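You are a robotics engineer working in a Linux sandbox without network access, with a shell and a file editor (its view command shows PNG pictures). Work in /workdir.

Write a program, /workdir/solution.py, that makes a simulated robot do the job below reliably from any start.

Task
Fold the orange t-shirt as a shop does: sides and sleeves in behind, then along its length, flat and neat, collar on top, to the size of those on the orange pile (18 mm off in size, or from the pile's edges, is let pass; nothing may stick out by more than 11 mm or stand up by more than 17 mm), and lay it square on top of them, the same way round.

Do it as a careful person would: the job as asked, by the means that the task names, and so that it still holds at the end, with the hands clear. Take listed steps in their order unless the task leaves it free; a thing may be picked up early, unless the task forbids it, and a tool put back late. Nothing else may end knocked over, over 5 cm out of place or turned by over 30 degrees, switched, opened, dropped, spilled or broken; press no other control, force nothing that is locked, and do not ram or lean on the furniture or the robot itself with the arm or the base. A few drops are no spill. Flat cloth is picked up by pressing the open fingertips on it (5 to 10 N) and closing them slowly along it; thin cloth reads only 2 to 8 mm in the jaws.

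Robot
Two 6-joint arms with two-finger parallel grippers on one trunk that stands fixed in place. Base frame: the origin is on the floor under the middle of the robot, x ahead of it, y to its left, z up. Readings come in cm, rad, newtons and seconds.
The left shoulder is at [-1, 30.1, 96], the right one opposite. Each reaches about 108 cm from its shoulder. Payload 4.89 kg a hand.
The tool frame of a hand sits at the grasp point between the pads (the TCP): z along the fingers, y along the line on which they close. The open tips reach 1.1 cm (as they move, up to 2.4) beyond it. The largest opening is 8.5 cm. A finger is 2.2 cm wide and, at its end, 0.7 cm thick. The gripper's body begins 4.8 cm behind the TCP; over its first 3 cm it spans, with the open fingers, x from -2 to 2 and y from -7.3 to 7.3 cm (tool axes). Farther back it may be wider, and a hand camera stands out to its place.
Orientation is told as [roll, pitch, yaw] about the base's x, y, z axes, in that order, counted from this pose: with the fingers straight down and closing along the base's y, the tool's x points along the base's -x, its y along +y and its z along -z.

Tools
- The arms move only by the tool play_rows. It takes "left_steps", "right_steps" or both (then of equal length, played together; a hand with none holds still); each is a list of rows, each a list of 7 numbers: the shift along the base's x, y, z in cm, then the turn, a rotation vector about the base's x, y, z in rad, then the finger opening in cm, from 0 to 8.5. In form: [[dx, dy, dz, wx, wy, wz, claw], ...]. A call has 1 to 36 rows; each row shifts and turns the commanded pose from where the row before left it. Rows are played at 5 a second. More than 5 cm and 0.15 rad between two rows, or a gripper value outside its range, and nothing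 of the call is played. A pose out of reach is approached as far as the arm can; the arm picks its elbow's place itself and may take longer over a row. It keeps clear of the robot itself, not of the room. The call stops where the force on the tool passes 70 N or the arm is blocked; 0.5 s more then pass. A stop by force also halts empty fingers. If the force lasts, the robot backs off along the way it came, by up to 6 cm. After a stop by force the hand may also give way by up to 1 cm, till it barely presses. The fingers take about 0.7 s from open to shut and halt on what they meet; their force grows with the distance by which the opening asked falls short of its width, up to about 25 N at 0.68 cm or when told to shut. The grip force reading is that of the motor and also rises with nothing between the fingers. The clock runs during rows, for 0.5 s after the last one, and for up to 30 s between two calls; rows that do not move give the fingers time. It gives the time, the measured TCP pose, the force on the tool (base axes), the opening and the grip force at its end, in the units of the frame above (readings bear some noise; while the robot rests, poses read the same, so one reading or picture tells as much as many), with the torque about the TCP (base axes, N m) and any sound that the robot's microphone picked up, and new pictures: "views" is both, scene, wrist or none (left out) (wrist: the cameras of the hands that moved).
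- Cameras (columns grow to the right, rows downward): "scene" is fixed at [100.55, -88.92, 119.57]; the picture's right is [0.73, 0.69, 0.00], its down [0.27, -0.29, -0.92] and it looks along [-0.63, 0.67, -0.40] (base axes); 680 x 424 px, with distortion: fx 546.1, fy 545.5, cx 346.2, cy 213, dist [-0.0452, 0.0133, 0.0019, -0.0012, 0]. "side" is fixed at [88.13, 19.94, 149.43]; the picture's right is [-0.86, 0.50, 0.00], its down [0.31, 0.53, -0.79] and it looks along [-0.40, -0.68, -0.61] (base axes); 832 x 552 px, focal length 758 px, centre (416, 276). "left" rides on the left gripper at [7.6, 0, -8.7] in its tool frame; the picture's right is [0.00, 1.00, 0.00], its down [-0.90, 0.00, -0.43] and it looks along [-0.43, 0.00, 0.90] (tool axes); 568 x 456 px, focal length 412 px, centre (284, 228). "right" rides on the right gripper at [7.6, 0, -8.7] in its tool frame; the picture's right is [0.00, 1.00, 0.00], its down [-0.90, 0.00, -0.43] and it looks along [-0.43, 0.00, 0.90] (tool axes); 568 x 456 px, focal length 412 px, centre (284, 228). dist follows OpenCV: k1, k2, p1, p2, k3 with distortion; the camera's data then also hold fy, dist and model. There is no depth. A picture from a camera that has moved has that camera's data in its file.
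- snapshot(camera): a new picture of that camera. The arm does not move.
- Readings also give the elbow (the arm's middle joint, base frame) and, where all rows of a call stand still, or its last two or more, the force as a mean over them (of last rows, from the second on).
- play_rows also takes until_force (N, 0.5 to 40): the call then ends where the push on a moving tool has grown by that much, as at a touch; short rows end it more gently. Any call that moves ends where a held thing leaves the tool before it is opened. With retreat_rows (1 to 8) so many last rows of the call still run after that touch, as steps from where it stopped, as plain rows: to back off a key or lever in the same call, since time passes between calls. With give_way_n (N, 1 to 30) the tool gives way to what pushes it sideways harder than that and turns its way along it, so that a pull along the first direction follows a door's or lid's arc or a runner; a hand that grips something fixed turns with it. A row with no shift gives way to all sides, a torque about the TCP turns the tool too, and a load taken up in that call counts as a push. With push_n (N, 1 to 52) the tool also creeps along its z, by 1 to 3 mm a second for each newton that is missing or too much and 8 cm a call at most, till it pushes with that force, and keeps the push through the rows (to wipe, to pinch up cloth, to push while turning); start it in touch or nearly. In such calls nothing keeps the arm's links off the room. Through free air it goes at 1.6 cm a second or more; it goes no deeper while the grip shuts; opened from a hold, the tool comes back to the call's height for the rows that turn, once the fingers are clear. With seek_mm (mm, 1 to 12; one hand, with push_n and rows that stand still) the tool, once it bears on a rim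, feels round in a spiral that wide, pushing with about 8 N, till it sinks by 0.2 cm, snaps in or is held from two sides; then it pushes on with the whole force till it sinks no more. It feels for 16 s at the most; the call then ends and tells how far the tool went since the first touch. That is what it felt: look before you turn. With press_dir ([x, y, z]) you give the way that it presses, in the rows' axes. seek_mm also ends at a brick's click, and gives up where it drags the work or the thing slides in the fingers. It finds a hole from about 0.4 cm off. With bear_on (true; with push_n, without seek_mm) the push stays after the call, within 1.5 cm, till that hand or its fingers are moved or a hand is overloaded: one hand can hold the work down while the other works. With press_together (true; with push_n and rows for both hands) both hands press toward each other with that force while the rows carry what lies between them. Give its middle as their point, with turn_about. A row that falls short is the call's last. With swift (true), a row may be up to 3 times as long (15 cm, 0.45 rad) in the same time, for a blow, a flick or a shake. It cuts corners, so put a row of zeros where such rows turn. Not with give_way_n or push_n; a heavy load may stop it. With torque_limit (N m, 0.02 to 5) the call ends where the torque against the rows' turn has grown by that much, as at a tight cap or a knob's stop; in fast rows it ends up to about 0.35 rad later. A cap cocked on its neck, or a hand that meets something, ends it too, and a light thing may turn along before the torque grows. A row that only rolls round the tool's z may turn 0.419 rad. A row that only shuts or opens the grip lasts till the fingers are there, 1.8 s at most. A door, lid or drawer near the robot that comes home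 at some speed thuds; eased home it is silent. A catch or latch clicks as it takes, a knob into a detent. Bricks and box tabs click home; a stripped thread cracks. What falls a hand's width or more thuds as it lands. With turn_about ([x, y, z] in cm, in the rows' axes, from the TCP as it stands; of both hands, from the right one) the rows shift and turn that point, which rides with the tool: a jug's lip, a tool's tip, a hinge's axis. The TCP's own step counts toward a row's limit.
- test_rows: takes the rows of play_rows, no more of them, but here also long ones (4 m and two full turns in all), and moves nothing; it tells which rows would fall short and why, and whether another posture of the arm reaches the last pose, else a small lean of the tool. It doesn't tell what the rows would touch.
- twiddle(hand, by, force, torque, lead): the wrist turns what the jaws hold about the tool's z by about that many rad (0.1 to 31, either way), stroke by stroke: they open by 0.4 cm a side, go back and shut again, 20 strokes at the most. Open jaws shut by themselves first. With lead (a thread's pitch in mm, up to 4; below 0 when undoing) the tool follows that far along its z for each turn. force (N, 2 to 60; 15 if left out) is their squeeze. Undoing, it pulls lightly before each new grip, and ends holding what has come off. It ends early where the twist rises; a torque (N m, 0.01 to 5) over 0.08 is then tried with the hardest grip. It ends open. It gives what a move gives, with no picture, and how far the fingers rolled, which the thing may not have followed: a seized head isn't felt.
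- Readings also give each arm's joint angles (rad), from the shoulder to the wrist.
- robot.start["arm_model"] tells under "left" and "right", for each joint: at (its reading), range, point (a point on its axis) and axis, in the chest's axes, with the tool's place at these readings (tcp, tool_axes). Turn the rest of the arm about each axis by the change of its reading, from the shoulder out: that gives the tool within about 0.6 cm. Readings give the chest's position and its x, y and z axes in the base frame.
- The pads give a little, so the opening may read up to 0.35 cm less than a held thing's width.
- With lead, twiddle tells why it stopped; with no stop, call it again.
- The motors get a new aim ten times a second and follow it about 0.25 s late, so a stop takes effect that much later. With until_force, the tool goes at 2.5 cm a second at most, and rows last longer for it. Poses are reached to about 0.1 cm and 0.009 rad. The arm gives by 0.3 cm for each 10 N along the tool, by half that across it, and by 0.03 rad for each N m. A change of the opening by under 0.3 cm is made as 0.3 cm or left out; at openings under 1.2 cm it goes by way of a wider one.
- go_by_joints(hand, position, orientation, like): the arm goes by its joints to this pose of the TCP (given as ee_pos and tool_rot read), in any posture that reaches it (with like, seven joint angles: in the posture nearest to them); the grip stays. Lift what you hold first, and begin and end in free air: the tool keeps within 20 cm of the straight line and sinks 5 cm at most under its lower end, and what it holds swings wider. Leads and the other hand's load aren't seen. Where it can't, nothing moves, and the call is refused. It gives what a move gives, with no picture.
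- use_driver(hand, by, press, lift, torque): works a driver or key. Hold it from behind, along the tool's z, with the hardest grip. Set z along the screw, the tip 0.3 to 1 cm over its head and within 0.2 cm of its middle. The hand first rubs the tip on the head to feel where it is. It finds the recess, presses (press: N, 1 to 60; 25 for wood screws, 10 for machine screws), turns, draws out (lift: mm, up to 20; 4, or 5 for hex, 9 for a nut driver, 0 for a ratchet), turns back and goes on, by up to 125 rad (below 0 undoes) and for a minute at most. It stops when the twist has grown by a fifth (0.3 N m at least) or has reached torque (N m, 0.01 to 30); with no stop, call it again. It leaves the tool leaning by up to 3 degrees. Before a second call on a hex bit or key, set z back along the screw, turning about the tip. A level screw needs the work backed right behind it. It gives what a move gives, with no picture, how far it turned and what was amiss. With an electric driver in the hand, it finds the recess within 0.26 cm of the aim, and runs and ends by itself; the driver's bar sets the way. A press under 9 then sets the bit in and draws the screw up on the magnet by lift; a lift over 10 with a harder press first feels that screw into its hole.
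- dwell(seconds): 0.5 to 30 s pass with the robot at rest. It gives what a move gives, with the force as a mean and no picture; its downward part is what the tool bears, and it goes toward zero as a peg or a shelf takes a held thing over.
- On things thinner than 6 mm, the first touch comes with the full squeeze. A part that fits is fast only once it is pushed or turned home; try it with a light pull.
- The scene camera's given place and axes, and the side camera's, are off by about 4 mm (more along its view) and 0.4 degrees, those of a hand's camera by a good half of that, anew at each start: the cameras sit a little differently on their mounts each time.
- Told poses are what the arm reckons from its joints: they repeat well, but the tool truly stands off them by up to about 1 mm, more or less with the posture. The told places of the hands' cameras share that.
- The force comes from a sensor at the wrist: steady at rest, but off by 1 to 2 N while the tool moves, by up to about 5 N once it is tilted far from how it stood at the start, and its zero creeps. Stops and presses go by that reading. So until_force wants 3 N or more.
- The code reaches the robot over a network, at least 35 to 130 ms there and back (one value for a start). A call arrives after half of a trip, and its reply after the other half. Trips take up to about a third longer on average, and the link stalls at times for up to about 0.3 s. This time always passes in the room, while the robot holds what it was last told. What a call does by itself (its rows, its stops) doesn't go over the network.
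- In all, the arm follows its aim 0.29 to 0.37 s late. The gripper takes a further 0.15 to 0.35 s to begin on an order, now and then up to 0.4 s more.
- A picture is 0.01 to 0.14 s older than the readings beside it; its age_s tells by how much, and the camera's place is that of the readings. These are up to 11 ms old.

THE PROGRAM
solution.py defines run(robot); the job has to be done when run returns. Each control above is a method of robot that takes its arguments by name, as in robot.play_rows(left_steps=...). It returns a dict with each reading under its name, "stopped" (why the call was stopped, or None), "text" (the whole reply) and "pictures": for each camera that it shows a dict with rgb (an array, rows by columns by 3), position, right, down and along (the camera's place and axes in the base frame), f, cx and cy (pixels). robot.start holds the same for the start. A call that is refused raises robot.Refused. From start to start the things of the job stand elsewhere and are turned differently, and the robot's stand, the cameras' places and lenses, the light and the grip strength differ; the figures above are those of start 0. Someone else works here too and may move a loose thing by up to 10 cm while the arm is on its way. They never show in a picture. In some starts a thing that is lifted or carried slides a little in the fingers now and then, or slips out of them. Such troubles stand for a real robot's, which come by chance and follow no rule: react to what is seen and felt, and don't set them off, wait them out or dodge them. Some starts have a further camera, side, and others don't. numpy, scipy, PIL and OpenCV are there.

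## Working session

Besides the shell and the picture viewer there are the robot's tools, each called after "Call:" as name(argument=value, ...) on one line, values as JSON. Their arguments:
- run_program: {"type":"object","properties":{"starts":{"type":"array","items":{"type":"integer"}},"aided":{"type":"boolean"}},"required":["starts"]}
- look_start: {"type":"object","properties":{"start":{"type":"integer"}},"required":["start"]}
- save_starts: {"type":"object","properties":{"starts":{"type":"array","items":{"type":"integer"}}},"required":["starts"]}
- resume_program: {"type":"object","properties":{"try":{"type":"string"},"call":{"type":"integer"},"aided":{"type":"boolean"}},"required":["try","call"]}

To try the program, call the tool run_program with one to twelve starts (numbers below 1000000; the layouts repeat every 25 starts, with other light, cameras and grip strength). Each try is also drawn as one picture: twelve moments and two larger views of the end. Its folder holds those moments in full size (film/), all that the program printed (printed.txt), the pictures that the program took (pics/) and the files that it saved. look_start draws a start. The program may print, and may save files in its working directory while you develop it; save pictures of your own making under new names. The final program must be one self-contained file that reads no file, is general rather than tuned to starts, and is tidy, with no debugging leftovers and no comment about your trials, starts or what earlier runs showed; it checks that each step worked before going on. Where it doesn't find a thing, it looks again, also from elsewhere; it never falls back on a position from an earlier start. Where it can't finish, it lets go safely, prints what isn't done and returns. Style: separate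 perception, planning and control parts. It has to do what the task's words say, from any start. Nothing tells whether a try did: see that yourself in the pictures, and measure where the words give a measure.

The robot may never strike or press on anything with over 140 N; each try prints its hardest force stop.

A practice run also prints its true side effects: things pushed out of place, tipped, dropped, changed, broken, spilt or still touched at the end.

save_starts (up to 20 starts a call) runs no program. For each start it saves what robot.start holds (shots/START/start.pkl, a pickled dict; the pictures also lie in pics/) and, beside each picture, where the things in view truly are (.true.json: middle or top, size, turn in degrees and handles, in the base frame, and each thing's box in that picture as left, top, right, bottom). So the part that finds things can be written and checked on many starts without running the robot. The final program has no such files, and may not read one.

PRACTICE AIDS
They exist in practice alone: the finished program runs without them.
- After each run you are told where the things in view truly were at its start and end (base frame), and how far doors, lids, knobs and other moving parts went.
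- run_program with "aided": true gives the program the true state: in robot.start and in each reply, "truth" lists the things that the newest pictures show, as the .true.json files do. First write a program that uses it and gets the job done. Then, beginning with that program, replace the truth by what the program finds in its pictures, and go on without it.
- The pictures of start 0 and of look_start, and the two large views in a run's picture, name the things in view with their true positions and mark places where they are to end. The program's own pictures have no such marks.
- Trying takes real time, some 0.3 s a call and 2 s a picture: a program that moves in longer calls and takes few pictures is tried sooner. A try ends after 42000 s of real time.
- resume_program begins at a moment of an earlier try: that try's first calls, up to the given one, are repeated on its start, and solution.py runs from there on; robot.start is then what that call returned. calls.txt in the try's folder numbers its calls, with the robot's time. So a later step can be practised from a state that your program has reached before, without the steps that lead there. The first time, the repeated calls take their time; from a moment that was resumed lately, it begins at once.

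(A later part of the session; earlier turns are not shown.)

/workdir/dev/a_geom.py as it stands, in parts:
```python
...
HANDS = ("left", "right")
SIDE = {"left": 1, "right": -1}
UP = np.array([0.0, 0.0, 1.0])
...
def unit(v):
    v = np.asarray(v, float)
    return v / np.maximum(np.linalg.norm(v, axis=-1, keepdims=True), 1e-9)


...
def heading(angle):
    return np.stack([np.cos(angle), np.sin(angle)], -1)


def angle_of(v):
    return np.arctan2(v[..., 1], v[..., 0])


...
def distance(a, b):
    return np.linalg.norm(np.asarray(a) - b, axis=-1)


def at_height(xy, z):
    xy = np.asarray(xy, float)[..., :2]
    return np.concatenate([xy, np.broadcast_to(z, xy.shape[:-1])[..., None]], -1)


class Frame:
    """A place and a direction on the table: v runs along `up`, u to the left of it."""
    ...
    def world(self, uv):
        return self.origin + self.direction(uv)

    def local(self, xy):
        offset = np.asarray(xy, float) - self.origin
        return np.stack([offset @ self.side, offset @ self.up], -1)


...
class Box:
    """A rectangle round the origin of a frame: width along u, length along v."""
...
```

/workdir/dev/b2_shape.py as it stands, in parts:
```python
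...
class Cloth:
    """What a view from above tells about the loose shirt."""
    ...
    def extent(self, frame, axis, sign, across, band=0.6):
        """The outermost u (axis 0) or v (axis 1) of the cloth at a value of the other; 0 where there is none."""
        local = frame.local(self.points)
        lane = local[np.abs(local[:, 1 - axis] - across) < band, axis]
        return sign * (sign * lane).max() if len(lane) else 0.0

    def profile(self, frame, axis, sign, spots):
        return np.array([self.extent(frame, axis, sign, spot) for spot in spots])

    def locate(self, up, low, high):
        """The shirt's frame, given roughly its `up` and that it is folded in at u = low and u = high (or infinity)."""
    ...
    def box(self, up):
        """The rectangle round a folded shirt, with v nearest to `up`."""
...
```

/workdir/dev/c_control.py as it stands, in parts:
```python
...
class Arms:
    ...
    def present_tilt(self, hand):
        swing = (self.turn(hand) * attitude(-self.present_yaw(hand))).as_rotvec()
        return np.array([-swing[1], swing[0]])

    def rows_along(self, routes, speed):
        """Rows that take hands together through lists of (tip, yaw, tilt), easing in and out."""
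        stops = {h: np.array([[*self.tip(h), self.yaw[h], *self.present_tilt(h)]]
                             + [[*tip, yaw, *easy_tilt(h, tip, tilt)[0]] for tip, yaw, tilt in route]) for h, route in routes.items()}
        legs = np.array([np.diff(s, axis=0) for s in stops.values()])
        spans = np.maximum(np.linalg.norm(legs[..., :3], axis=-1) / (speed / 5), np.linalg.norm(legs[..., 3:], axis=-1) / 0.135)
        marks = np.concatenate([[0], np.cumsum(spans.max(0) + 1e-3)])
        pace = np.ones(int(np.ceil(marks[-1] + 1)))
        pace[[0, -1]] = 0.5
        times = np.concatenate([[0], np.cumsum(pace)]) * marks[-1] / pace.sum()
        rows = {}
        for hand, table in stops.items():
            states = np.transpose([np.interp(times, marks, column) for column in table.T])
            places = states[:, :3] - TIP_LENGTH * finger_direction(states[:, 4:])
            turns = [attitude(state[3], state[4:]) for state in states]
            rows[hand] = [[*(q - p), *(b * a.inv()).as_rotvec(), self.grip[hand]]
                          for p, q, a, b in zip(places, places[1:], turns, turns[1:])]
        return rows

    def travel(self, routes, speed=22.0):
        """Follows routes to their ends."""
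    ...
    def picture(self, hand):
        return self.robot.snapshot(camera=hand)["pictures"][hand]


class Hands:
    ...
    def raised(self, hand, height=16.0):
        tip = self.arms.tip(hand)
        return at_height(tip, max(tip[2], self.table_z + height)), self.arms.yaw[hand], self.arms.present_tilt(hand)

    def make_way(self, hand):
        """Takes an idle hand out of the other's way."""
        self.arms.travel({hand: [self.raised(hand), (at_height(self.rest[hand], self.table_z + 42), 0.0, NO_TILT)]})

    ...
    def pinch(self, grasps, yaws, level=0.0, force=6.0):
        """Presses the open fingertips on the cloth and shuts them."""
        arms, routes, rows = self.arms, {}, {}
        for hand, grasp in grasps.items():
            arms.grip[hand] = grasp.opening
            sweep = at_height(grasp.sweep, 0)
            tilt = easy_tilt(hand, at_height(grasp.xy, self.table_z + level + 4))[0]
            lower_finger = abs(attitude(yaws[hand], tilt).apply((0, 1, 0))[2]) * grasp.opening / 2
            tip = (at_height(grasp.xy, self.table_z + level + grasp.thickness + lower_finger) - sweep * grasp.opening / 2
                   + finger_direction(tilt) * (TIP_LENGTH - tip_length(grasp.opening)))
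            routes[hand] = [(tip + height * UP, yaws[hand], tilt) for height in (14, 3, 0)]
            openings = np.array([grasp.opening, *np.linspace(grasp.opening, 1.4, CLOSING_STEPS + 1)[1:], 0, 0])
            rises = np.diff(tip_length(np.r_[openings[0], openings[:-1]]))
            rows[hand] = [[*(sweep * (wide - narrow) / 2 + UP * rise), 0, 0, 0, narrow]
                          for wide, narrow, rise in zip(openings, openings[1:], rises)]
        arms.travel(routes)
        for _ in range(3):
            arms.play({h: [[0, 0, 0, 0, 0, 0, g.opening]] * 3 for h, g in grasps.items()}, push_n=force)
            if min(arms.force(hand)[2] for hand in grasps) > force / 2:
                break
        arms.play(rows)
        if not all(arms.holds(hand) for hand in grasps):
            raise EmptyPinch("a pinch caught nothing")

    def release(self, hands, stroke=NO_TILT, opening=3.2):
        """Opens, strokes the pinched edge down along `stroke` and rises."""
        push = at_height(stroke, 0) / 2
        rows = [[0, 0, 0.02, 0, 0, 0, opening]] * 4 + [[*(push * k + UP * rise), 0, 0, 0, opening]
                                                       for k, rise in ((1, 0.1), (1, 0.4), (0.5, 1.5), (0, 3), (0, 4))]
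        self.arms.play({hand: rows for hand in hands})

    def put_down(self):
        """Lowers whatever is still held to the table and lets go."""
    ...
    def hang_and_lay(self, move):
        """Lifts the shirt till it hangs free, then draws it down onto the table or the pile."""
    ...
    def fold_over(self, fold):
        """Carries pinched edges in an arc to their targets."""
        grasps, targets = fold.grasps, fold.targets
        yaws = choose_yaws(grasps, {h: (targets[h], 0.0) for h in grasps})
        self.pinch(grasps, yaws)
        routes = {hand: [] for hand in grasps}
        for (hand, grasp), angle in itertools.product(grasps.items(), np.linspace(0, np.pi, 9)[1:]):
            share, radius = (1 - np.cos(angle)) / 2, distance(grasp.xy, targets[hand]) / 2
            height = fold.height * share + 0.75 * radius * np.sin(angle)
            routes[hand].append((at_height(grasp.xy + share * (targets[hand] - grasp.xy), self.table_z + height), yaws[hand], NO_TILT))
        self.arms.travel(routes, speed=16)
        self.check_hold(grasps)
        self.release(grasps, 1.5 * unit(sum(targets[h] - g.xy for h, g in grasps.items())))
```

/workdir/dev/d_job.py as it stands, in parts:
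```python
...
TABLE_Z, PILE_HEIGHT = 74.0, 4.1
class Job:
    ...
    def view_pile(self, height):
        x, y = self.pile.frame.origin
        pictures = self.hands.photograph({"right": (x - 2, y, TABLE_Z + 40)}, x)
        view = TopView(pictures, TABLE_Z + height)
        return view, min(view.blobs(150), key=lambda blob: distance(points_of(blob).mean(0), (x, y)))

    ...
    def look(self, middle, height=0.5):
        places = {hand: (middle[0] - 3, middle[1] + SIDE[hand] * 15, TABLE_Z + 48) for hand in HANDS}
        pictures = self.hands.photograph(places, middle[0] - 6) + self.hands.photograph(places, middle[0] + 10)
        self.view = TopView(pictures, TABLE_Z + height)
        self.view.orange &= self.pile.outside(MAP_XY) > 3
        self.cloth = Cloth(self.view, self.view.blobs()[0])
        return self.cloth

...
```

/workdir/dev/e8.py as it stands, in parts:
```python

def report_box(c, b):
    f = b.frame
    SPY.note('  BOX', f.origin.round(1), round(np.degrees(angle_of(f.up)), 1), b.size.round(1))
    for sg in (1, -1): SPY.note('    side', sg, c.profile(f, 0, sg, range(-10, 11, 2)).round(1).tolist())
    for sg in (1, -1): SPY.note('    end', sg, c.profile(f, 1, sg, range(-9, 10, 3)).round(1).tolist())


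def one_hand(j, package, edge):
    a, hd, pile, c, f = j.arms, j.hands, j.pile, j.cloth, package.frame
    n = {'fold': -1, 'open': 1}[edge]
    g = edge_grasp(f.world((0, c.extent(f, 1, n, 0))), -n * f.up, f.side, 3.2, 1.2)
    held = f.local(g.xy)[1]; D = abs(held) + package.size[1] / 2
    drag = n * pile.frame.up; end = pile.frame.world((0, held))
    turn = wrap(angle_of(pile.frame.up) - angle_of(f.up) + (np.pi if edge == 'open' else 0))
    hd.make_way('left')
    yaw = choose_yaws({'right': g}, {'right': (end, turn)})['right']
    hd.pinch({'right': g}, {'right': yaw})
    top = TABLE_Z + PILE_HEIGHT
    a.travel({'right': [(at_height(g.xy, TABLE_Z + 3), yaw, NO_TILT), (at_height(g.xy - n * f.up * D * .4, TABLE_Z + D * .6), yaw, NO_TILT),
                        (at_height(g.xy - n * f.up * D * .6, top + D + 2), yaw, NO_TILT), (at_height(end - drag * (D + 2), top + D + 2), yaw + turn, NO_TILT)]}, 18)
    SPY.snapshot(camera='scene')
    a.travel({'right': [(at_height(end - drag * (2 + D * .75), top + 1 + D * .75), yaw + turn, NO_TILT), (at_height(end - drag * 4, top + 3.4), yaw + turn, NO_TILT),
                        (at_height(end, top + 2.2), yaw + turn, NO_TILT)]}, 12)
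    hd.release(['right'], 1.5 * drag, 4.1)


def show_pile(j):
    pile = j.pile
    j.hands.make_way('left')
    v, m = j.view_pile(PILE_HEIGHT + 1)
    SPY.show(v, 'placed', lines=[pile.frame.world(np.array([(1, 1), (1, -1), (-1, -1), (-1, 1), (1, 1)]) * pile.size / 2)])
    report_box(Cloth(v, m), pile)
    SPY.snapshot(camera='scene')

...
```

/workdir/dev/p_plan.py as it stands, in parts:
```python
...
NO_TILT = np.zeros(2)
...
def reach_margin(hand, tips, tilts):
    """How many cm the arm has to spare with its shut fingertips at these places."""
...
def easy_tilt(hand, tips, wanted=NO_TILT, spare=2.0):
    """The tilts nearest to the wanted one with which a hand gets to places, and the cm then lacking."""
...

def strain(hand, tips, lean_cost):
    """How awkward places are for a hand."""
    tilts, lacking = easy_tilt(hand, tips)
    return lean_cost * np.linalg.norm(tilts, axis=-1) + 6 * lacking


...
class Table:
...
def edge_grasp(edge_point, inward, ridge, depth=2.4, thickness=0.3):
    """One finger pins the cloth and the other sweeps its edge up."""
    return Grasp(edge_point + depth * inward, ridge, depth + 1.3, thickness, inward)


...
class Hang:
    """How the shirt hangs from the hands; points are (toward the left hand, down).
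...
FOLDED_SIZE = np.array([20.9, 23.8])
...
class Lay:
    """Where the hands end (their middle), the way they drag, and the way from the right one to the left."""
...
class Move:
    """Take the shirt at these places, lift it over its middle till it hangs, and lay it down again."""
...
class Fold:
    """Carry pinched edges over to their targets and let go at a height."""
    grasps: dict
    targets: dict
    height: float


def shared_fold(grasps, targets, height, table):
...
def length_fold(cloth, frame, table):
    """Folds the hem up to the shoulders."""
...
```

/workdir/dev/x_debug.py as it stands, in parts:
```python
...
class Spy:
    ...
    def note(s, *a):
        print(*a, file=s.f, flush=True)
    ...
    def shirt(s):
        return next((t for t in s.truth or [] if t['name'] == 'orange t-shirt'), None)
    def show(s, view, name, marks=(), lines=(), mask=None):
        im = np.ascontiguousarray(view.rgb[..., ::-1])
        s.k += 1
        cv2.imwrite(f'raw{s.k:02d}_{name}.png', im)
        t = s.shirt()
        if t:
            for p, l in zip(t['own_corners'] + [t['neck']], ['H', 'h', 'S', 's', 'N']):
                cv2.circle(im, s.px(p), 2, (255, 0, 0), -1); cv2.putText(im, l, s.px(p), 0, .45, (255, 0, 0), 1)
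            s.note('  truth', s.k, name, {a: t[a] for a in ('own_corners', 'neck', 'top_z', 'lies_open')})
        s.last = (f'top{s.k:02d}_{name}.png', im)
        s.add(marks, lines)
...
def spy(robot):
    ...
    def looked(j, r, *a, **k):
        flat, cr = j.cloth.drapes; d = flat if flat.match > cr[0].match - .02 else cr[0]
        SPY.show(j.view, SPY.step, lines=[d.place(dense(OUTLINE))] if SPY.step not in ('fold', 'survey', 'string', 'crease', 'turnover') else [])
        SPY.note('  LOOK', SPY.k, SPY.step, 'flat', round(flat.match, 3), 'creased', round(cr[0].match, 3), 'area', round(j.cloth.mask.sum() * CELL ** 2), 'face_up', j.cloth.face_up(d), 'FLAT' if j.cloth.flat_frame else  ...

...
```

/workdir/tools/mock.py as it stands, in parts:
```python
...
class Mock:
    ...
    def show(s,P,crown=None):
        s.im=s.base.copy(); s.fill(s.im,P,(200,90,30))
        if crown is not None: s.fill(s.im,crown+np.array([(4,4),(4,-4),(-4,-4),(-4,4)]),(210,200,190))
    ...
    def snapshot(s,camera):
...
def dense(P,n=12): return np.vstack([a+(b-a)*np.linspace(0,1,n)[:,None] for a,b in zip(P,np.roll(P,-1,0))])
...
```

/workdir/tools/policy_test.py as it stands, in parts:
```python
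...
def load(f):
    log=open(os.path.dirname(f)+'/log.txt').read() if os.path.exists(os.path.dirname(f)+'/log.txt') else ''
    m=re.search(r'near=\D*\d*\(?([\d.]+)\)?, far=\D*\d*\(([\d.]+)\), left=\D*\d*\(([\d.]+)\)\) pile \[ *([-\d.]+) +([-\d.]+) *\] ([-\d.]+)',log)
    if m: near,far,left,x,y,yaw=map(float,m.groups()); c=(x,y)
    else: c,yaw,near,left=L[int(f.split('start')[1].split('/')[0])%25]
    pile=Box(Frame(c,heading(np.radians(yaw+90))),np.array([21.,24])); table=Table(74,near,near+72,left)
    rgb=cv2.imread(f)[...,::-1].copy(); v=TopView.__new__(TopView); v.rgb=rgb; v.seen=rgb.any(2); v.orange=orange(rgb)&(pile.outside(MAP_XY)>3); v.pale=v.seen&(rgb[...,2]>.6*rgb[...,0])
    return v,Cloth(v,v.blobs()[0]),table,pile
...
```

```bash
cd /workdir && sed -n 105,116p runs/011_start26/calls.txt | cut -c1-150; grep -m1 '^table' runs/011_start26/log.txt; grep -m1 '^table' runs/011_start50/log.txt; sed -n 78,86p runs/011_start50/calls.txt | cut -c1-150; grep 'truth [67] ' runs/011_start26/log.txt; python3 - <<'E'
import json,glob
for s in (1,2,3):
    f=glob.glob(f'/workdir/shots/{s}/**/*scene.true.json',recursive=True)[0]
    t=json.load(open(f)); t=t if isinstance(t,list) else t.get('things',t)
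    for o in t: print(s,o)
E
cat build.sh; sed -n 1,80p tools/mock.py
```

```text
105 243.7 s play_rows
106 248.2 s play_rows
107 248.3 s snapshot
108 248.4 s snapshot
109 249.8 s play_rows
110 249.9 s snapshot
111 250.0 s snapshot
112 255.8 s play_rows
113 257.2 s play_rows
114 258.7 s play_rows
115 262.9 s play_rows
116 264.4 s play_rows
table Table(z=74.0, near=np.float64(25.75), far=np.float64(96.75), left=np.float64(64.5)) pile [ 58.71982574 -34.51293182] -111.80140686035156 [20.84430122 23.44403648]
table Table(z=74.0, near=np.float64(46.0), far=np.float64(117.75), left=np.float64(19.75)) pile [ 75.92728424 -79.64096069] -77.61924362182617 [20.83919525 23.2750988 ]
78 169.7 s snapshot
79 169.7 s snapshot
80 171.1 s play_rows
81 171.2 s snapshot
82 171.2 s snapshot
83 177.6 s play_rows
84 178.8 s play_rows
85 180.3 s play_rows
86 183.5 s play_rows
  truth 6 cuffs {'own_corners': [[67.6, -2.7, 74.2], [68.6, 29.5, 74.2], [34.7, 40.0, 75.5], [36.1, -13.1, 75.2]], 'neck': [44.9, 14.1, 74.6], 'top_z': 77.0, 'lies_open': 0.73}
  truth 7 hem {'own_corners': [[72.6, -15.9, 74.9], [85.5, 15.6, 74.2], [53.1, 27.4, 75.0], [42.4, -7.3, 74.1]], 'neck': [36.0, 15.4, 74.2], 'top_z': 76.9, 'lies_open': 0.91}
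1 {'name': 'orange t-shirt', 'centre': [61.3, 6.3, 77.5], 'corners': [[53.4, 16.3, 74.4], [58.6, -4.7, 74.3], [68.8, -3.2, 74.7], [66.4, 14.0, 75.2]], 'top_z': 86.8, 'own_corners': [[53.9, 9.4, 74.2], [61.6, 8.5, 74.1], [59.4, -3.6, 74.1], [58.1, 15.2, 74.3]], 'lies_open': 0.17, 'neck': [68.2, -1.8, 74.2], 'box': [193, 276, 324, 411]}
1 {'name': 'folded orange t-shirt', 'centre': [59.0, -34.4, 77.1], 'size': [21.5, 24.4, 2.1], 'yaw': -112.0, 'tilt': 0, 'foot_top_z': [76.1, 78.1], 'box': [296, 249, 434, 293]}
1 {'name': 'folded orange t-shirt', 'centre': [60.0, -34.1, 75.0], 'size': [21.5, 24.4, 2.1], 'yaw': -115.0, 'tilt': 0, 'foot_top_z': [73.8, 76.2], 'box': [294, 274, 430, 304]}
2 {'name': 'orange t-shirt', 'centre': [52.3, 17.0, 77.5], 'corners': [[40.5, 21.9, 74.4], [51.1, 6.6, 74.6], [63.5, 12.4, 74.7], [54.8, 26.0, 75.0]], 'top_z': 86.7, 'own_corners': [[44.3, 16.1, 74.2], [51.5, 19.1, 74.1], [55.5, 7.5, 74.1], [45.2, 23.2, 74.3]], 'lies_open': 0.17, 'neck': [62.3, 13.3, 74.2], 'box': [256, 257, 398, 355]}
2 {'name': 'folded orange t-shirt', 'centre': [55.5, -30.7, 77.1], 'size': [21.5, 24.4, 2.1], 'yaw': -73.0, 'tilt': 0, 'foot_top_z': [76.1, 78.1], 'box': [498, 391, 662, 432]}
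2 {'name': 'folded orange t-shirt', 'centre': [56.5, -29.4, 75.0], 'size': [21.5, 24.4, 2.1], 'yaw': -75.0, 'tilt': 0, 'foot_top_z': [73.8, 76.2]}
3 {'name': 'orange t-shirt', 'centre': [63.6, -10.3, 77.5], 'corners': [[54.2, -1.5, 74.4], [58.8, -19.6, 74.6], [72.4, -18.5, 74.7], [69.0, -2.7, 75.0]], 'top_z': 86.8, 'own_corners': [[55.7, -8.3, 74.2], [63.6, -8.0, 74.1], [63.2, -20.3, 74.1], [59.1, -1.9, 74.3]], 'lies_open': 0.17, 'neck': [71.6, -17.2, 74.2], 'box': [324, 266, 493, 383]}
3 {'name': 'folded orange t-shirt', 'centre': [57.2, -37.0, 77.1], 'size': [21.5, 24.4, 2.1], 'yaw': -99.0, 'tilt': 0, 'foot_top_z': [76.1, 78.1], 'box': [443, 362, 693, 432]}
3 {'name': 'folded orange t-shirt', 'centre': [58.2, -37.4, 75.0], 'size': [21.5, 24.4, 2.1], 'yaw': -101.0, 'tilt': 0, 'foot_top_z': [73.8, 76.2], 'box': [441, 419, 460, 432]}
#!/bin/sh
cd /workdir
cat dev/a_geom.py dev/b_percep.py dev/b2_shape.py dev/p_plan.py dev/c_control.py dev/d_job.py "$@" > solution.py
python3 -m py_compile solution.py
"""Kinematic stand-in for the robot; the table picture follows what the job means to do."""
import sys,os,pickle,time; sys.path.insert(0,'/workdir')
import numpy as np, cv2
from scipy.spatial.transform import Rotation as R
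import solution as S
L={0:((76,-80),-77,46,20),1:((59,-34.4),-112,25.75,65.5),3:((57,-37.2),-99,30.75,55),4:((49.4,-38.6),-85,20.5,59.75),6:((82.6,-29.9),-84,46,68),7:((50.9,-16),-117,21,75),8:((41.6,-20.6),-92,20.75,69.75),12:((80.7,-10.3),-65,46,80),17:((64.8,-41.2),-113,35.5,59.75),21:((65.4,-46),-98,35,55),9:((65.1,-18.1),-109,30,73)}
class Refused(Exception): pass
class Mock:
    Refused=Refused
    def __init__(s,k):
        s.c,s.yaw,s.near,s.left=L[k]
        s.p={'left':np.array([53.,s.left-42,101]),'right':np.array([56.,s.left-85,105])}; s.R={h:R.identity() for h in s.p}; s.o={h:8.5 for h in s.p}
        s.clock=0; s.start=s.reply(); s.start['pictures']={}; s.worst=0
        s.base=np.full((*S.MAP_SHAPE,3),60,np.uint8); s.fill(s.base,[(s.near,s.left),(s.near+72,s.left),(s.near+72,s.left-130),(s.near,s.left-130)],(200,190,175))
        f=S.Frame(s.c,S.heading(np.radians(s.yaw+90))); s.fill(s.base,f.world(np.array([(1,1),(1,-1),(-1,-1),(-1,1)])*(10.3,11.6)),(200,90,30))
        for r in (4,5,6): cv2.polylines(s.base,[s.px(f.world((0,11.6)+r*S.heading(np.linspace(np.pi,2*np.pi,20))))],False,(150,60,20),1)
        s.show(S.Frame((s.near+32,s.c[1]+36),(1,0)).world([(0,13),(6,3),(12,0),(5,-5),(0,-11),(-5,-3),(-11,2),(-4,5)]))
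    def px(s,P): return np.stack(S.xy_to_cell(P)[::-1],-1).round().astype(np.int32)
    def fill(s,im,P,c): cv2.fillPoly(im,[s.px(P)],c)
    def show(s,P,crown=None):
        s.im=s.base.copy(); s.fill(s.im,P,(200,90,30))
        if crown is not None: s.fill(s.im,crown+np.array([(4,4),(4,-4),(-4,-4),(-4,4)]),(210,200,190))
    def reply(s):
        d={'stopped':None,'text':'every row is in reach','clock':round(s.clock,1),'pictures':{}}
        for h in s.p:
            d.update({h+'_ee_pos':s.p[h].tolist(),h+'_tool_rot':s.R[h].as_euler('xyz').tolist(),h+'_contact_force':[0,0,6*(s.p[h][2]<83)],h+'_opening':max(s.o[h],.3),h+'_grip_force':40 if s.o[h]==0 else 0})
        return d
    def play_rows(s,left_steps=None,right_steps=None,**k):
        if left_steps and right_steps: assert len(left_steps)==len(right_steps)
        for h,rows in (('left',left_steps),('right',right_steps)):
            if not rows: continue
            assert 1<=len(rows)<=36
            for r in rows:
                assert np.linalg.norm(r[:3])<=5 and np.linalg.norm(r[3:6])<=.15 and 0<=r[6]<=8.5,r
                s.p[h]=s.p[h]+r[:3]; s.R[h]=R.from_rotvec(r[3:6])*s.R[h]; s.o[h]=r[6]
            n=len(rows)
        s.clock+=n/5+.6
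        d=s.reply()
        if 'until_force' in k and any(r and r[0][2]<0 for r in (left_steps,right_steps)):
            for h,rows in (('left',left_steps),('right',right_steps)):
                if rows and s.p[h][2]<76.4: s.p[h][2]=76.4; d=s.reply(); d['stopped']='touch'
        return d
    def test_rows(s,**k): return {'text':'every row is in reach','stopped':None}
    def dwell(s,**k): return s.reply()
    def snapshot(s,camera):
        d=s.reply()
        if camera in s.p:
            A=s.R[camera].as_matrix()@np.diag([-1,1,-1]); c=dict(position=s.p[camera]+A@[7.6,0,-8.7],right=A@[0,1,0],down=A@[-.903,0,-.43],along=A@[-.43,0,.903],f=412.,cx=284.,cy=228.)
            v,u=np.indices((456,568)); ray=c['along']+((u+.5-284)/412)[...,None]*c['right']+((v+.5-228)/412)[...,None]*c['down']
            z=77 if s.p[camera][2]<118 and camera=='right' else 74.6
            P=c['position']+ray*((z-c['position'][2])/ray[...,2])[...,None]; r,cc=S.xy_to_cell(P[...,:2])
            c['rgb']=cv2.remap(s.im,cc.astype(np.float32),r.astype(np.float32),cv2.INTER_LINEAR); d['pictures']={camera:c}
        return d
k=int(sys.argv[1]); m=Mock(k); O=S.OUTLINE; st={}
lay0,fold0=S.Hands.hang_and_lay,S.Hands.fold_over
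def dense(P,n=12): return np.vstack([a+(b-a)*np.linspace(0,1,n)[:,None] for a,b in zip(P,np.roll(P,-1,0))])
def lay(h,mv):
    lay0(h,mv); l=mv.lay
    if mv.name=='string': m.show(S.Frame(l.end,-l.drag).world([(0,-2),(9,30),(0,50),(-9,30)]))
    elif mv.name in('ends','cuffs','side'): m.show(S.Frame(l.end-34*l.drag,l.drag).world(np.clip(dense(O),(-99,0),(99,34))))
    elif mv.name=='hem': f=S.Frame(l.end+2*l.drag,-l.drag); m.show(f.world(O),f.world(S.PRINT_MIDDLE))
    elif mv.name=='crease':
        up=l.across*np.sign(-l.across[0]); sg=np.sign(l.drag@S.normal_of(up)); st['f']=f=S.Frame(l.end-22*up-10.4*l.drag,up); st['n']=0
        m.show(f.world(np.clip(dense(O),(-99 if sg>0 else -10.4,0),(10.4 if sg>0 else 99,99))))
    else: m.show(S.Frame(l.end-8.7*l.drag,l.drag).world(np.array([(1,1),(1,-1),(-1,-1),(-1,1)])*(10.4,11.9)))
def fold(h,fd):
    fold0(h,fd); m.show(st['f'].world(np.clip(dense(O),(-10.4,22.6*min(st['n'],1)),(10.4,99)))); st['n']+=1
S.Hands.hang_and_lay,S.Hands.fold_over=lay,fold
os.makedirs(f'/tmp/mock/m_start{k}',exist_ok=True); os.chdir(f'/tmp/mock/m_start{k}'); os.system('rm -f *')
t=time.time(); S.run(m); print('ok',k,round(m.clock),round(time.time()-t))
```

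```bash
cd /workdir && python3 - <<'E'
import re
p='dev/c_control.py'; s=open(p).read()
s=s.replace('''        stops = {h: np.array([[*self.tip(h), self.yaw[h], *self.present_tilt(h)]]
                             + [[*tip, yaw, *easy_tilt(h, tip, tilt)[0]] for tip, yaw, tilt in route]) for h, route in routes.items()}
''','''        stops = {h: [[*self.tip(h), self.yaw[h], *self.present_tilt(h)]] for h in routes}
        for waypoint in zip(*routes.values()):
            tips = [tip for tip, _, _ in waypoint]
            for hand, (tip, yaw, tilt) in zip(routes, waypoint):
                stops[hand].append([*tip, yaw, *easy_tilt(hand, tip, tilt + splay(tip, tips))[0]])
        stops = {h: np.array(s) for h, s in stops.items()}
''')
s=s.replace('''            tilt = easy_tilt(hand, at_height(grasp.xy, self.table_z + level + 4))[0]
''','''            lean = splay(grasp.xy, [g.xy for g in grasps.values()])
            tilt = easy_tilt(hand, at_height(grasp.xy, self.table_z + level + 4), lean)[0]
''')
s=s.replace("routes[hand] = [(tip + height * UP, yaws[hand], tilt) for height in (14, 3, 0)]","routes[hand] = [(tip + height * UP, yaws[hand], tilt - lean) for height in (14, 3, 0)]")
s=s.replace('''        push = at_height(stroke, 0) / 2
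        rows = [[0, 0, 0.02, 0, 0, 0, opening]] * 4 + [[*(push * k + UP * rise), 0, 0, 0, opening]
                                                       for k, rise in ((1, 0.1), (1, 0.4), (0.5, 1.5), (0, 3), (0, 4))]
''','''        push = at_height(stroke, 0)
        rows = [[0, 0, 0.02, 0, 0, 0, opening]] * 4 + [[*(push * k + UP * rise), 0, 0, 0, opening]
                                                       for k, rise in ((0.3, 0.05), (0.35, 0.05), (0.35, 0.3), (0.2, 1.5), (0, 3), (0, 4))]
''')
s=s.replace("self.release(grasps, 1.5 * unit(sum(targets[h] - g.xy for h, g in grasps.items())))","self.release(grasps, fold.stroke * unit(sum(targets[h] - g.xy for h, g in grasps.items())))")
open(p,'w').write(s)
p='dev/p_plan.py'; s=open(p).read()
s=s.replace('''def strain(hand''','''def splay(tip, tips):
    """The tilt that keeps a wrist away from the other one when the hands work close together."""
    offset = (np.sum(tips, 0) - len(tips) * np.asarray(tip))[:2]
    return unit(offset) * np.clip((26 - np.linalg.norm(offset)) / 55, 0, 0.2)


def strain(hand''',1)
s=s.replace('''    targets: dict
    height: float
''','''    targets: dict
    height: float
    stroke: float = 1.5
''')
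s+='''

def transfer_move(cloth, package, goal, level, hands=HANDS):
    """The hands take the folded shirt at its closed end and lay it face up, with its middle and collar as in `goal`."""
    frame, grasps = package.frame, {}
    for hand in hands:
        u = -SIDE[hand] * (package.size[0] / 2 - 2.8) * (len(hands) - 1)
        edge = frame.world((u, cloth.extent(frame, 1, -1, u)))
        grasps[hand] = edge_grasp(edge, frame.up, SIDE[hand] * frame.side, 2.6, 1.0)
        grasps[hand].opening += 0.5
    held = frame.local([g.xy for g in grasps.values()]).mean(0)[1]
    gap = distance(grasps[hands[0]].xy, grasps[hands[-1]].xy)
    hang = Hang(gap, np.array([(0, 0), (0, package.size[1] / 2 - held)]))
    return Move("transfer", grasps, frame.origin, hang, Lay(goal.world((0, held)), -goal.up, goal.side, level=level))
'''
open(p,'w').write(s)
p='dev/x_debug.py'; s=open(p).read()
s=s.replace("('own_corners', 'neck', 'top_z', 'lies_open')","('own_corners', 'neck', 'top_z', 'lies_open', 'corners')")
s=s.replace("'crease', 'turnover')","'crease', 'turnover', 'transfer', 'strip')")
s+='''

def report_box(c, b):
    f = b.frame
    SPY.note('  BOX', f.origin.round(1), round(np.degrees(angle_of(f.up)), 1), b.size.round(1))
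    for sg in (1, -1): SPY.note('    side', sg, c.profile(f, 0, sg, range(-10, 11, 2)).round(1).tolist())
    for sg in (1, -1): SPY.note('    end', sg, c.profile(f, 1, sg, range(-9, 10, 3)).round(1).tolist())


def side_shots(j, middle, z, hand='right'):
    """Low oblique pictures of a place, for judging its height."""
    a = j.arms
    for yaw in (0.0, 1.3):
        way = heading(yaw)
        tip = at_height(middle - way * 30, z + 9)
        if reach_margin(hand, tip, -0.0 * way) < 2: continue
        try:
            a.travel({hand: [j.hands.raised(hand, 24), (tip + UP * 14, yaw + np.pi * 0, NO_TILT)]})
        except Mishap: continue
        a.picture(hand)


def show_pile(j):
    pile = j.pile
    j.hands.make_way('left')
    v, m = j.view_pile(PILE_HEIGHT + 1)
    SPY.show(v, 'placed', lines=[pile.frame.world(np.array([(1, 1), (1, -1), (-1, -1), (-1, 1), (1, 1)]) * pile.size / 2)])
    report_box(Cloth(v, m), pile)
    t = SPY.shirt()
    if t: SPY.note('  true corners in pile frame', pile.frame.local(np.array(t['corners'])[:, :2]).round(1).tolist(), 'neck', pile.frame.local(t['neck'][:2]).round(1), t['neck'][2], 'top', t['top_z'])
    SPY.snapshot(camera='scene')
    if 'side' in SPY.start['pictures']: SPY.snapshot(camera='side')
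'''
s=re.sub(r"\n\ndef side_shots.*?a.picture\(hand\)\n","\n",s,flags=re.S)
open(p,'w').write(s)
E
cat > dev/e9.py <<'E'


def run(robot):
    j = Job(spy(robot)); note = SPY.note
    j.table = Table(74.0, 25.75, 96.75, 64.5); j.pile = Box(Frame((58.72, -34.51), heading(np.radians(-21.8))), np.array([20.84, 23.44]))
    j.hands.rest = {'left': np.array([44., 50]), 'right': np.array([44., -40])}
    SPY.step = 'strip'
    j.look(np.array([62., 17.6]), 0.8)
    half = FOLDED_SIZE[0] / 2
    frame = j.locate(heading(np.radians(125.4)), -half, half)
    try:
        fold = length_fold(j.cloth, frame, j.table); fold.stroke = 3.5
        j.hands.fold_over(fold)
        j.look(frame.world((0, 35)), 1.2)
        package = j.cloth.box(frame.up)
        report_box(j.cloth, package)
        j.hands.hang_and_lay(transfer_move(j.cloth, package, j.pile.frame, PILE_HEIGHT))
        show_pile(j)
    except Mishap as m:
        print('gave up', m); j.hands.put_down()
E
./build.sh dev/x_debug.py dev/e9.py && cat > /tmp/t9.py <<'E'
import sys,re
src=open('/workdir/tools/mock.py').read()
src=src.replace("os.makedirs(f'/tmp/mock","st['f']=S.Frame((75.8,-1.5),S.heading(np.radians(125.4))); st['n']=1; m.show(st['f'].world(np.clip(dense(O),(-10.4,0),(10.4,99))))\nos.makedirs(f'/tmp/mock")
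exec(src)
E
python3 /tmp/t9.py 1 && cut -c1-220 /tmp/mock/m_start1/log.txt
```

```text
ok 1 51 2
#1 [0s] t=2.2 n=8   L[60.0,32.6,124.2] [-0.0,0.43,-0.0] F[0,0,np.int64(0)] o8.5 g0 R[52.7,2.6,122.9] [0.0,0.31,0.0] F[0,0,np.int64(0)] o8.5 g0
#2 snap left
#3 snap right
#4 [0s] t=3.4 n=3   L[59.4,32.6,124.4] [-0.0,0.17,0.0] F[0,0,np.int64(0)] o8.5 g0 R[56.3,2.6,123.8] [0.0,0.12,-0.0] F[0,0,np.int64(0)] o8.5 g0
#5 snap left
#6 snap right
  LOOK 1 strip flat 0.642 creased 0.88 area 955 face_up None 
  LOCATE [75.8 -1.5] 125.4 match 0.991
    side 1 [10.6, 10.5, 10.4, 10.4, 10.4, 10.5, 10.5, 10.4, 10.4, 10.5, 10.4]
    side -1 [-10.3, -10.5, -10.5, -10.4, -10.5, -10.4, -10.5, -10.4, -10.4, -10.5, -10.4]
    end 1 [44.5, 46.4, 46.0, 45.3, 46.1, 46.3, 44.5]
    end -1 [-0.0, 0.1, 0.1, 0.0, -0.1, -0.0, -0.0]
FOLD {'left': (array([80.8,  5.2]), array([57.5, 37.9])), 'right': (array([67.7, -4.2]), array([44.4, 28.7]))}
#7 [1s] t=8.6 n=23   L[82.2,3.8,76.9] [0.0,-0.18,-2.52] F[0,0,np.int64(6)] o3.9000000000000004 g0 R[68.5,-6.0,76.9] [0.0,-0.18,0.62] F[0,0,np.int64(6)] o3.9000000000000004 g0
#8 [1s] t=9.8 n=3 {'push_n': 6.0}  L[82.2,3.8,76.9] [0.0,-0.18,-2.52] F[0,0,np.int64(6)] o3.9000000000000004 g0 R[68.5,-6.0,76.9] [0.0,-0.18,0.62] F[0,0,np.int64(6)] o3.9000000000000004 g0
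#9 [1s] t=11.2 n=4   L[81.1,5.4,77.0] [0.0,-0.18,-2.52] F[0,0,np.int64(6)] o0.3 g40 R[67.4,-4.4,77.0] [0.0,-0.18,0.62] F[0,0,np.int64(6)] o0.3 g40
#10 [1s] t=15.6 n=19   L[57.9,38.2,78.6] [-0.0,-0.18,-2.52] F[0,0,np.int64(6)] o0.3 g40 R[44.0,28.4,78.6] [-0.0,-0.18,0.62] F[0,0,np.int64(6)] o0.3 g40
#11 [1s] t=18.2 n=10   L[55.4,41.6,87.5] [-0.0,-0.18,-2.52] F[0,0,np.int64(0)] o3.2 g0 R[41.6,31.8,87.5] [-0.0,-0.18,0.62] F[0,0,np.int64(0)] o3.2 g0
#12 [1s] t=23.2 n=22   L[53.5,42.0,124.2] [-0.0,0.43,0.0] F[0,0,np.int64(0)] o8.5 g0 R[44.2,12.0,122.5] [0.0,0.27,0.0] F[0,0,np.int64(0)] o8.5 g0
#13 snap left
#14 snap right
#15 [1s] t=24.4 n=3   L[52.9,42.0,124.4] [0.0,0.17,0.0] F[0,0,np.int64(0)] o8.5 g0 R[48.8,12.0,123.6] [0.0,0.1,-0.0] F[0,0,np.int64(0)] o8.5 g0
#16 snap left
#17 snap right
  LOOK 2 fold flat 0.507 creased 0.627 area 481 face_up None 
  BOX [55.8 26.6] 125.3 [21.  23.9]
    side 1 [10.5, 10.5, 10.5, 10.6, 10.5, 10.5, 10.6, 10.6, 10.6, 10.5, 9.6]
    side -1 [-10.5, -10.6, -10.5, -10.5, -10.4, -10.4, -10.4, -10.5, -10.5, -10.5, -9.8]
    end 1 [10.2, 11.9, 11.5, 10.8, 11.6, 11.8, 10.0]
    end -1 [-11.7, -11.8, -11.9, -11.8, -11.8, -11.8, -11.9]
MOVE transfer end [ 50.2 -31.1] drag [-0.93  0.37] cost 0.0
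#18 [2s] t=29.6 n=23   L[69.0,22.0,77.1] [0.0,-0.19,-2.53] F[0,0,np.int64(6)] o4.4 g0 R[55.7,12.5,77.1] [0.0,-0.19,0.62] F[0,0,np.int64(6)] o4.4 g0
#19 [2s] t=30.8 n=3 {'push_n': 6.0}  L[69.0,22.0,77.1] [0.0,-0.19,-2.53] F[0,0,np.int64(6)] o4.4 g0 R[55.7,12.5,77.1] [0.0,-0.19,0.62] F[0,0,np.int64(6)] o4.4 g0
#20 [2s] t=32.2 n=4   L[67.7,23.8,77.3] [0.0,-0.19,-2.53] F[0,0,np.int64(6)] o0.3 g40 R[54.5,14.3,77.3] [0.0,-0.19,0.62] F[0,0,np.int64(6)] o0.3 g40
#21 [2s] t=37.2 n=22   L[74.6,-31.8,103.1] [0.58,-0.43,-2.08] F[0,0,np.int64(0)] o0.3 g40 R[69.7,-47.4,103.6] [-0.0,-0.2,1.19] F[0,0,np.int64(0)] o0.3 g40
#22 [2s] t=40.8 n=15   L[53.2,-23.5,82.5] [0.0,-0.19,-1.95] F[0,0,np.int64(6)] o0.3 g40 R[47.1,-38.7,82.5] [-0.0,-0.19,1.19] F[0,0,np.int64(6)] o0.3 g40
#23 [2s] t=43.4 n=10   L[51.5,-22.8,91.4] [0.0,-0.19,-1.95] F[0,0,np.int64(0)] o3.9 g0 R[45.5,-38.0,91.4] [-0.0,-0.19,1.19] F[0,0,np.int64(0)] o3.9 g0
#24 [2s] t=47.8 n=19   L[44.0,50.0,118.4] [0.0,-0.0,-0.0] F[0,0,np.int64(0)] o3.9 g0
#25 [2s] t=50.6 n=11   R[57.5,-34.5,116.3] [0.0,0.33,0.0] F[0,0,np.int64(0)] o8.5 g0
#26 snap right
  BOX [ 58.7 -34.5] -21.8 [20.8 23.4]
    side 1 [10.1, 10.1, 10.0, 10.0, 10.0, 10.0, 10.0, 10.0, 10.0, 10.1, 10.1]
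    side -1 [-10.1, -10.1, -10.1, -10.2, -10.1, -10.1, -10.1, -10.1, -10.2, -10.2, -10.2]
    end 1 [11.3, 11.3, 11.1, 11.2, 11.2, 11.2, 11.2]
    end -1 [-12.3, -12.4, -12.3, -12.2, -12.2, -12.2, -12.3]
#27 snap scene
```

Call:
resume_program(try="011_start26", call=111, aided=true)

```text
start 26: the program ran to its end; ended at 310 s after 27 calls; force stops 0; side effects: none; picture: runs/012_start26/film.png
truly, at the start (base frame, cm): orange t-shirt middle [61.3, 6.3, 77.5], its own corners (two of the hem, then the upper outer ends) [[53.9, 9.4, 74.2], [61.6, 8.5, 74.1], [59.4, -3.6, 74.1], [58.1, 15.2, 74.3]], the middle of its top edge [68.2, -1.8, 74.2], 17% lying open; folded orange t-shirt middle [59.0, -34.4, 77.1], turned -112.0 degrees; folded orange t-shirt middle [60.0, -34.1, 75.0], turned -115.0 degrees
truly, at the end (base frame, cm): orange t-shirt middle [58.3, -33.5, 79.2], its own corners (two of the hem, then the upper outer ends) [[72.9, -27.8, 79.2], [65.6, -47.3, 79.2], [60.8, -31.2, 79.3], [61.8, -37.9, 79.3]], the middle of its top edge [69.4, -37.2, 78.7], 31% lying open; folded orange t-shirt middle [59.0, -34.4, 77.1], turned -112.0 degrees; folded orange t-shirt middle [60.0, -34.1, 75.0], turned -115.0 degrees
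```

```bash
cd /workdir; grep -v snap runs/012_start26/log.txt | cut -c1-330; ls runs/012_start26/film
```

```text
#1 [1s] t=251.3 n=3   L[60.0,32.6,124.2] [-0.0,0.43,-0.0] F[1.2,-1.1,-1.1] o8.53 g0.0 R[52.8,2.6,122.9] [0.0,0.31,-0.01] F[1.4,-0.4,0.1] o8.48 g0.0
#4 [3s] t=252.8 n=3   L[59.4,32.6,124.3] [0.0,0.18,0.0] F[0.9,-0.5,-0.3] o8.53 g0.1 R[56.2,2.6,123.8] [-0.0,0.13,0.0] F[0.3,0.6,0.1] o8.48 g0.1
  truth 1 strip {'own_corners': [[78.2, 1.9, 75.2], [71.4, -4.1, 75.1], [57.7, 30.8, 75.4], [50.3, 26.2, 75.2]], 'neck': [49.1, 37.1, 74.2], 'top_z': 76.5, 'lies_open': 0.56, 'corners': [[41.0, 30.5, 74.4], [67.3, -7.8, 74.2], [84.7, 4.2, 74.7], [57.3, 41.8, 75.0]]}
  LOOK 1 strip flat 0.651 creased 0.87 area 993 face_up None 
  LOCATE [75.8 -1.5] 125.5 match 0.95
    side 1 [10.6, 10.7, 10.6, 10.6, 10.6, 10.6, 10.4, 10.3, 10.4, 10.4, 10.2]
    side -1 [-10.7, -10.7, -10.7, -10.5, -10.6, -10.5, -10.5, -10.2, -10.3, -10.5, -10.6]
    end 1 [46.5, 48.1, 46.8, 46.8, 47.5, 48.2, 46.7]
    end -1 [-0.6, -0.1, -0.1, -0.0, 0.0, 0.0, 0.1]
FOLD {'left': (array([81.3,  5.1]), array([55.2, 41.8])), 'right': (array([67.6, -4.2]), array([41.9, 31.8]))}
#7 [12s] t=259.4 n=23   L[82.7,3.7,76.9] [-0.01,-0.18,-2.52] F[-0.1,-0.4,0.7] o3.87 g0.2 R[68.5,-6.0,76.9] [-0.0,-0.17,0.62] F[-0.5,-0.9,0.2] o3.95 g0.1
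#8 [24s] t=260.8 n=3 {'push_n': 6.0}  L[82.7,3.6,76.7] [-0.01,-0.17,-2.52] F[1.4,-0.2,5.9] o3.93 g0.8 R[68.5,-6.0,76.6] [0.0,-0.18,0.62] F[-1.8,-1.5,6.8] o4.0 g1.1
#9 [42s] t=262.4 n=4   L[81.6,5.1,76.9] [-0.01,-0.17,-2.52] F[1.1,-2.5,6.8] o0.39 g26.6 R[67.5,-4.4,76.8] [-0.01,-0.18,0.62] F[1.1,-2.0,6.2] o0.52 g26.8
#10 [98s] t=267.3 n=21   L[55.4,42.2,78.2] [0.0,-0.17,-2.52] F[0.3,-0.6,0.5] o0.36 g26.2 R[41.4,31.5,78.2] [0.01,-0.17,0.62] F[0.4,0.1,0.8] o0.52 g26.5
#11 [123s] t=270.6 n=10   L[53.0,45.6,87.1] [0.0,-0.17,-2.52] F[0.6,0.2,0.4] o3.17 g0.1 R[39.0,34.9,87.2] [0.01,-0.17,0.62] F[0.0,-0.7,0.0] o3.2 g0.1
#12 [127s] t=275.8 n=22   L[53.5,41.9,124.2] [-0.0,0.43,-0.0] F[1.2,0.0,-1.3] o8.53 g0.0 R[44.2,12.0,122.5] [0.0,0.28,0.0] F[0.2,0.3,1.0] o8.53 g0.0
#15 [129s] t=277.3 n=3   L[52.8,41.9,124.4] [0.01,0.17,0.0] F[0.3,-0.7,-0.3] o8.53 g0.1 R[48.7,11.9,123.7] [0.0,0.11,0.0] F[0.2,0.4,-0.1] o8.53 g0.0
  truth 2 fold {'own_corners': [[50.3, 41.1, 74.7], [41.9, 36.1, 74.2], [58.0, 30.7, 75.0], [50.6, 26.1, 75.1]], 'neck': [49.6, 36.8, 74.2], 'top_z': 77.4, 'lies_open': 0.3, 'corners': [[38.4, 33.0, 75.0], [52.5, 13.4, 75.5], [69.4, 26.1, 75.0], [55.8, 44.6, 75.6]]}
  LOOK 2 fold flat 0.514 creased 0.649 area 511 face_up None 
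  BOX [54.  29.4] 124.7 [21.2 25.3]
    side 1 [10.4, 10.4, 10.5, 10.6, 10.5, 10.6, 10.7, 10.8, 10.9, 10.8, 10.9]
    side -1 [-10.7, -10.4, -10.5, -10.5, -10.6, -10.7, -10.8, -10.9, -10.8, -9.8, -9.8]
    end 1 [12.4, 12.5, 11.7, 11.7, 11.9, 12.6, 12.3]
    end -1 [-11.9, -12.1, -11.7, -11.8, -11.9, -12.6, -12.6]
MOVE transfer end [ 49.7 -30.9] drag [-0.93  0.37] cost 0.0
#18 [139s] t=283.4 n=24   L[67.3,24.6,77.2] [0.0,-0.19,-2.54] F[0.3,-1.0,3.1] o4.45 g0.0 R[54.2,14.7,77.2] [0.0,-0.2,0.6] F[0.0,-0.6,2.3] o4.45 g0.3
#19 [156s] t=284.8 n=3 {'push_n': 6.0}  L[67.2,24.6,77.1] [0.0,-0.19,-2.54] F[0.0,-0.9,4.1] o4.45 g0.4 R[54.2,14.7,77.0] [0.01,-0.2,0.6] F[-0.3,-0.5,5.8] o4.45 g0.1
#20 [179s] t=286.3 n=4   L[66.0,26.3,77.4] [0.01,-0.18,-2.54] F[1.2,-2.4,6.8] o0.52 g27.1 R[53.0,16.5,77.3] [0.0,-0.2,0.6] F[1.1,-0.7,3.7] o0.65 g27.1
#21 [309s] t=292.6 n=23   L[75.2,-31.8,104.0] [0.63,-0.45,-2.1] F[-3.0,-2.2,0.5] o0.39 g26.6 R[70.2,-47.7,104.5] [0.0,-0.19,1.19] F[0.2,0.9,-0.4] o0.6 g26.8
#22 [454s] t=297.4 n=16   L[52.8,-23.3,82.4] [0.0,-0.19,-1.95] F[1.2,-1.8,1.5] o0.39 g26.6 R[46.6,-38.6,82.5] [0.0,-0.19,1.19] F[1.1,0.1,0.6] o0.6 g26.7
#23 [491s] t=301.9 n=10   L[51.0,-22.6,91.3] [0.0,-0.19,-1.95] F[-0.4,-0.5,-0.3] o3.87 g0.0 R[44.9,-37.9,91.4] [0.0,-0.19,1.19] F[0.0,-0.4,-0.2] o3.93 g0.2
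#24 [493s] t=306.4 n=19   L[44.0,50.0,118.5] [0.0,-0.0,0.0] F[-0.9,-0.4,0.4] o3.87 g0.0
#25 [495s] t=309.4 n=11   R[57.5,-34.6,116.3] [0.0,0.32,0.0] F[0.8,0.3,0.1] o8.53 g0.1
  truth 3 placed {'own_corners': [[72.9, -27.8, 79.2], [65.6, -47.3, 79.2], [60.8, -31.2, 79.3], [61.8, -37.9, 79.3]], 'neck': [69.4, -37.2, 78.7], 'top_z': 81.3, 'lies_open': 0.31, 'corners': [[45.1, -39.6, 80.3], [63.9, -49.4, 78.0], [73.7, -27.3, 77.2], [52.3, -20.5, 79.9]]}
  BOX [ 58.7 -34.5] -21.8 [20.8 23.4]
    side 1 [11.3, 11.7, 11.8, 12.1, 12.4, 12.6, 12.8, 13.1, 13.3, 13.2, 12.6]
    side -1 [-10.6, -10.4, -10.5, -10.6, -10.8, -11.2, -11.5, -11.8, -12.0, -12.0, -11.5]
    end 1 [11.2, 11.4, 11.4, 10.7, 10.8, 11.2, 10.6]
    end -1 [-11.7, -12.1, -12.2, -12.2, -12.1, -12.1, -12.0]
  true corners in pile frame [[-9.8, -10.8], [-11.9, 10.3], [12.3, 11.2], [10.6, -11.2]] neck [ 1.5 10.9] 78.7 top 81.3
00_0s.png
01_23s.png
02_41s.png
03_65s.png
04_88s.png
05_112s.png
06_141s.png
07_169s.png
08_211s.png
09_248s.png
10_293s.png
11_310s.png
```

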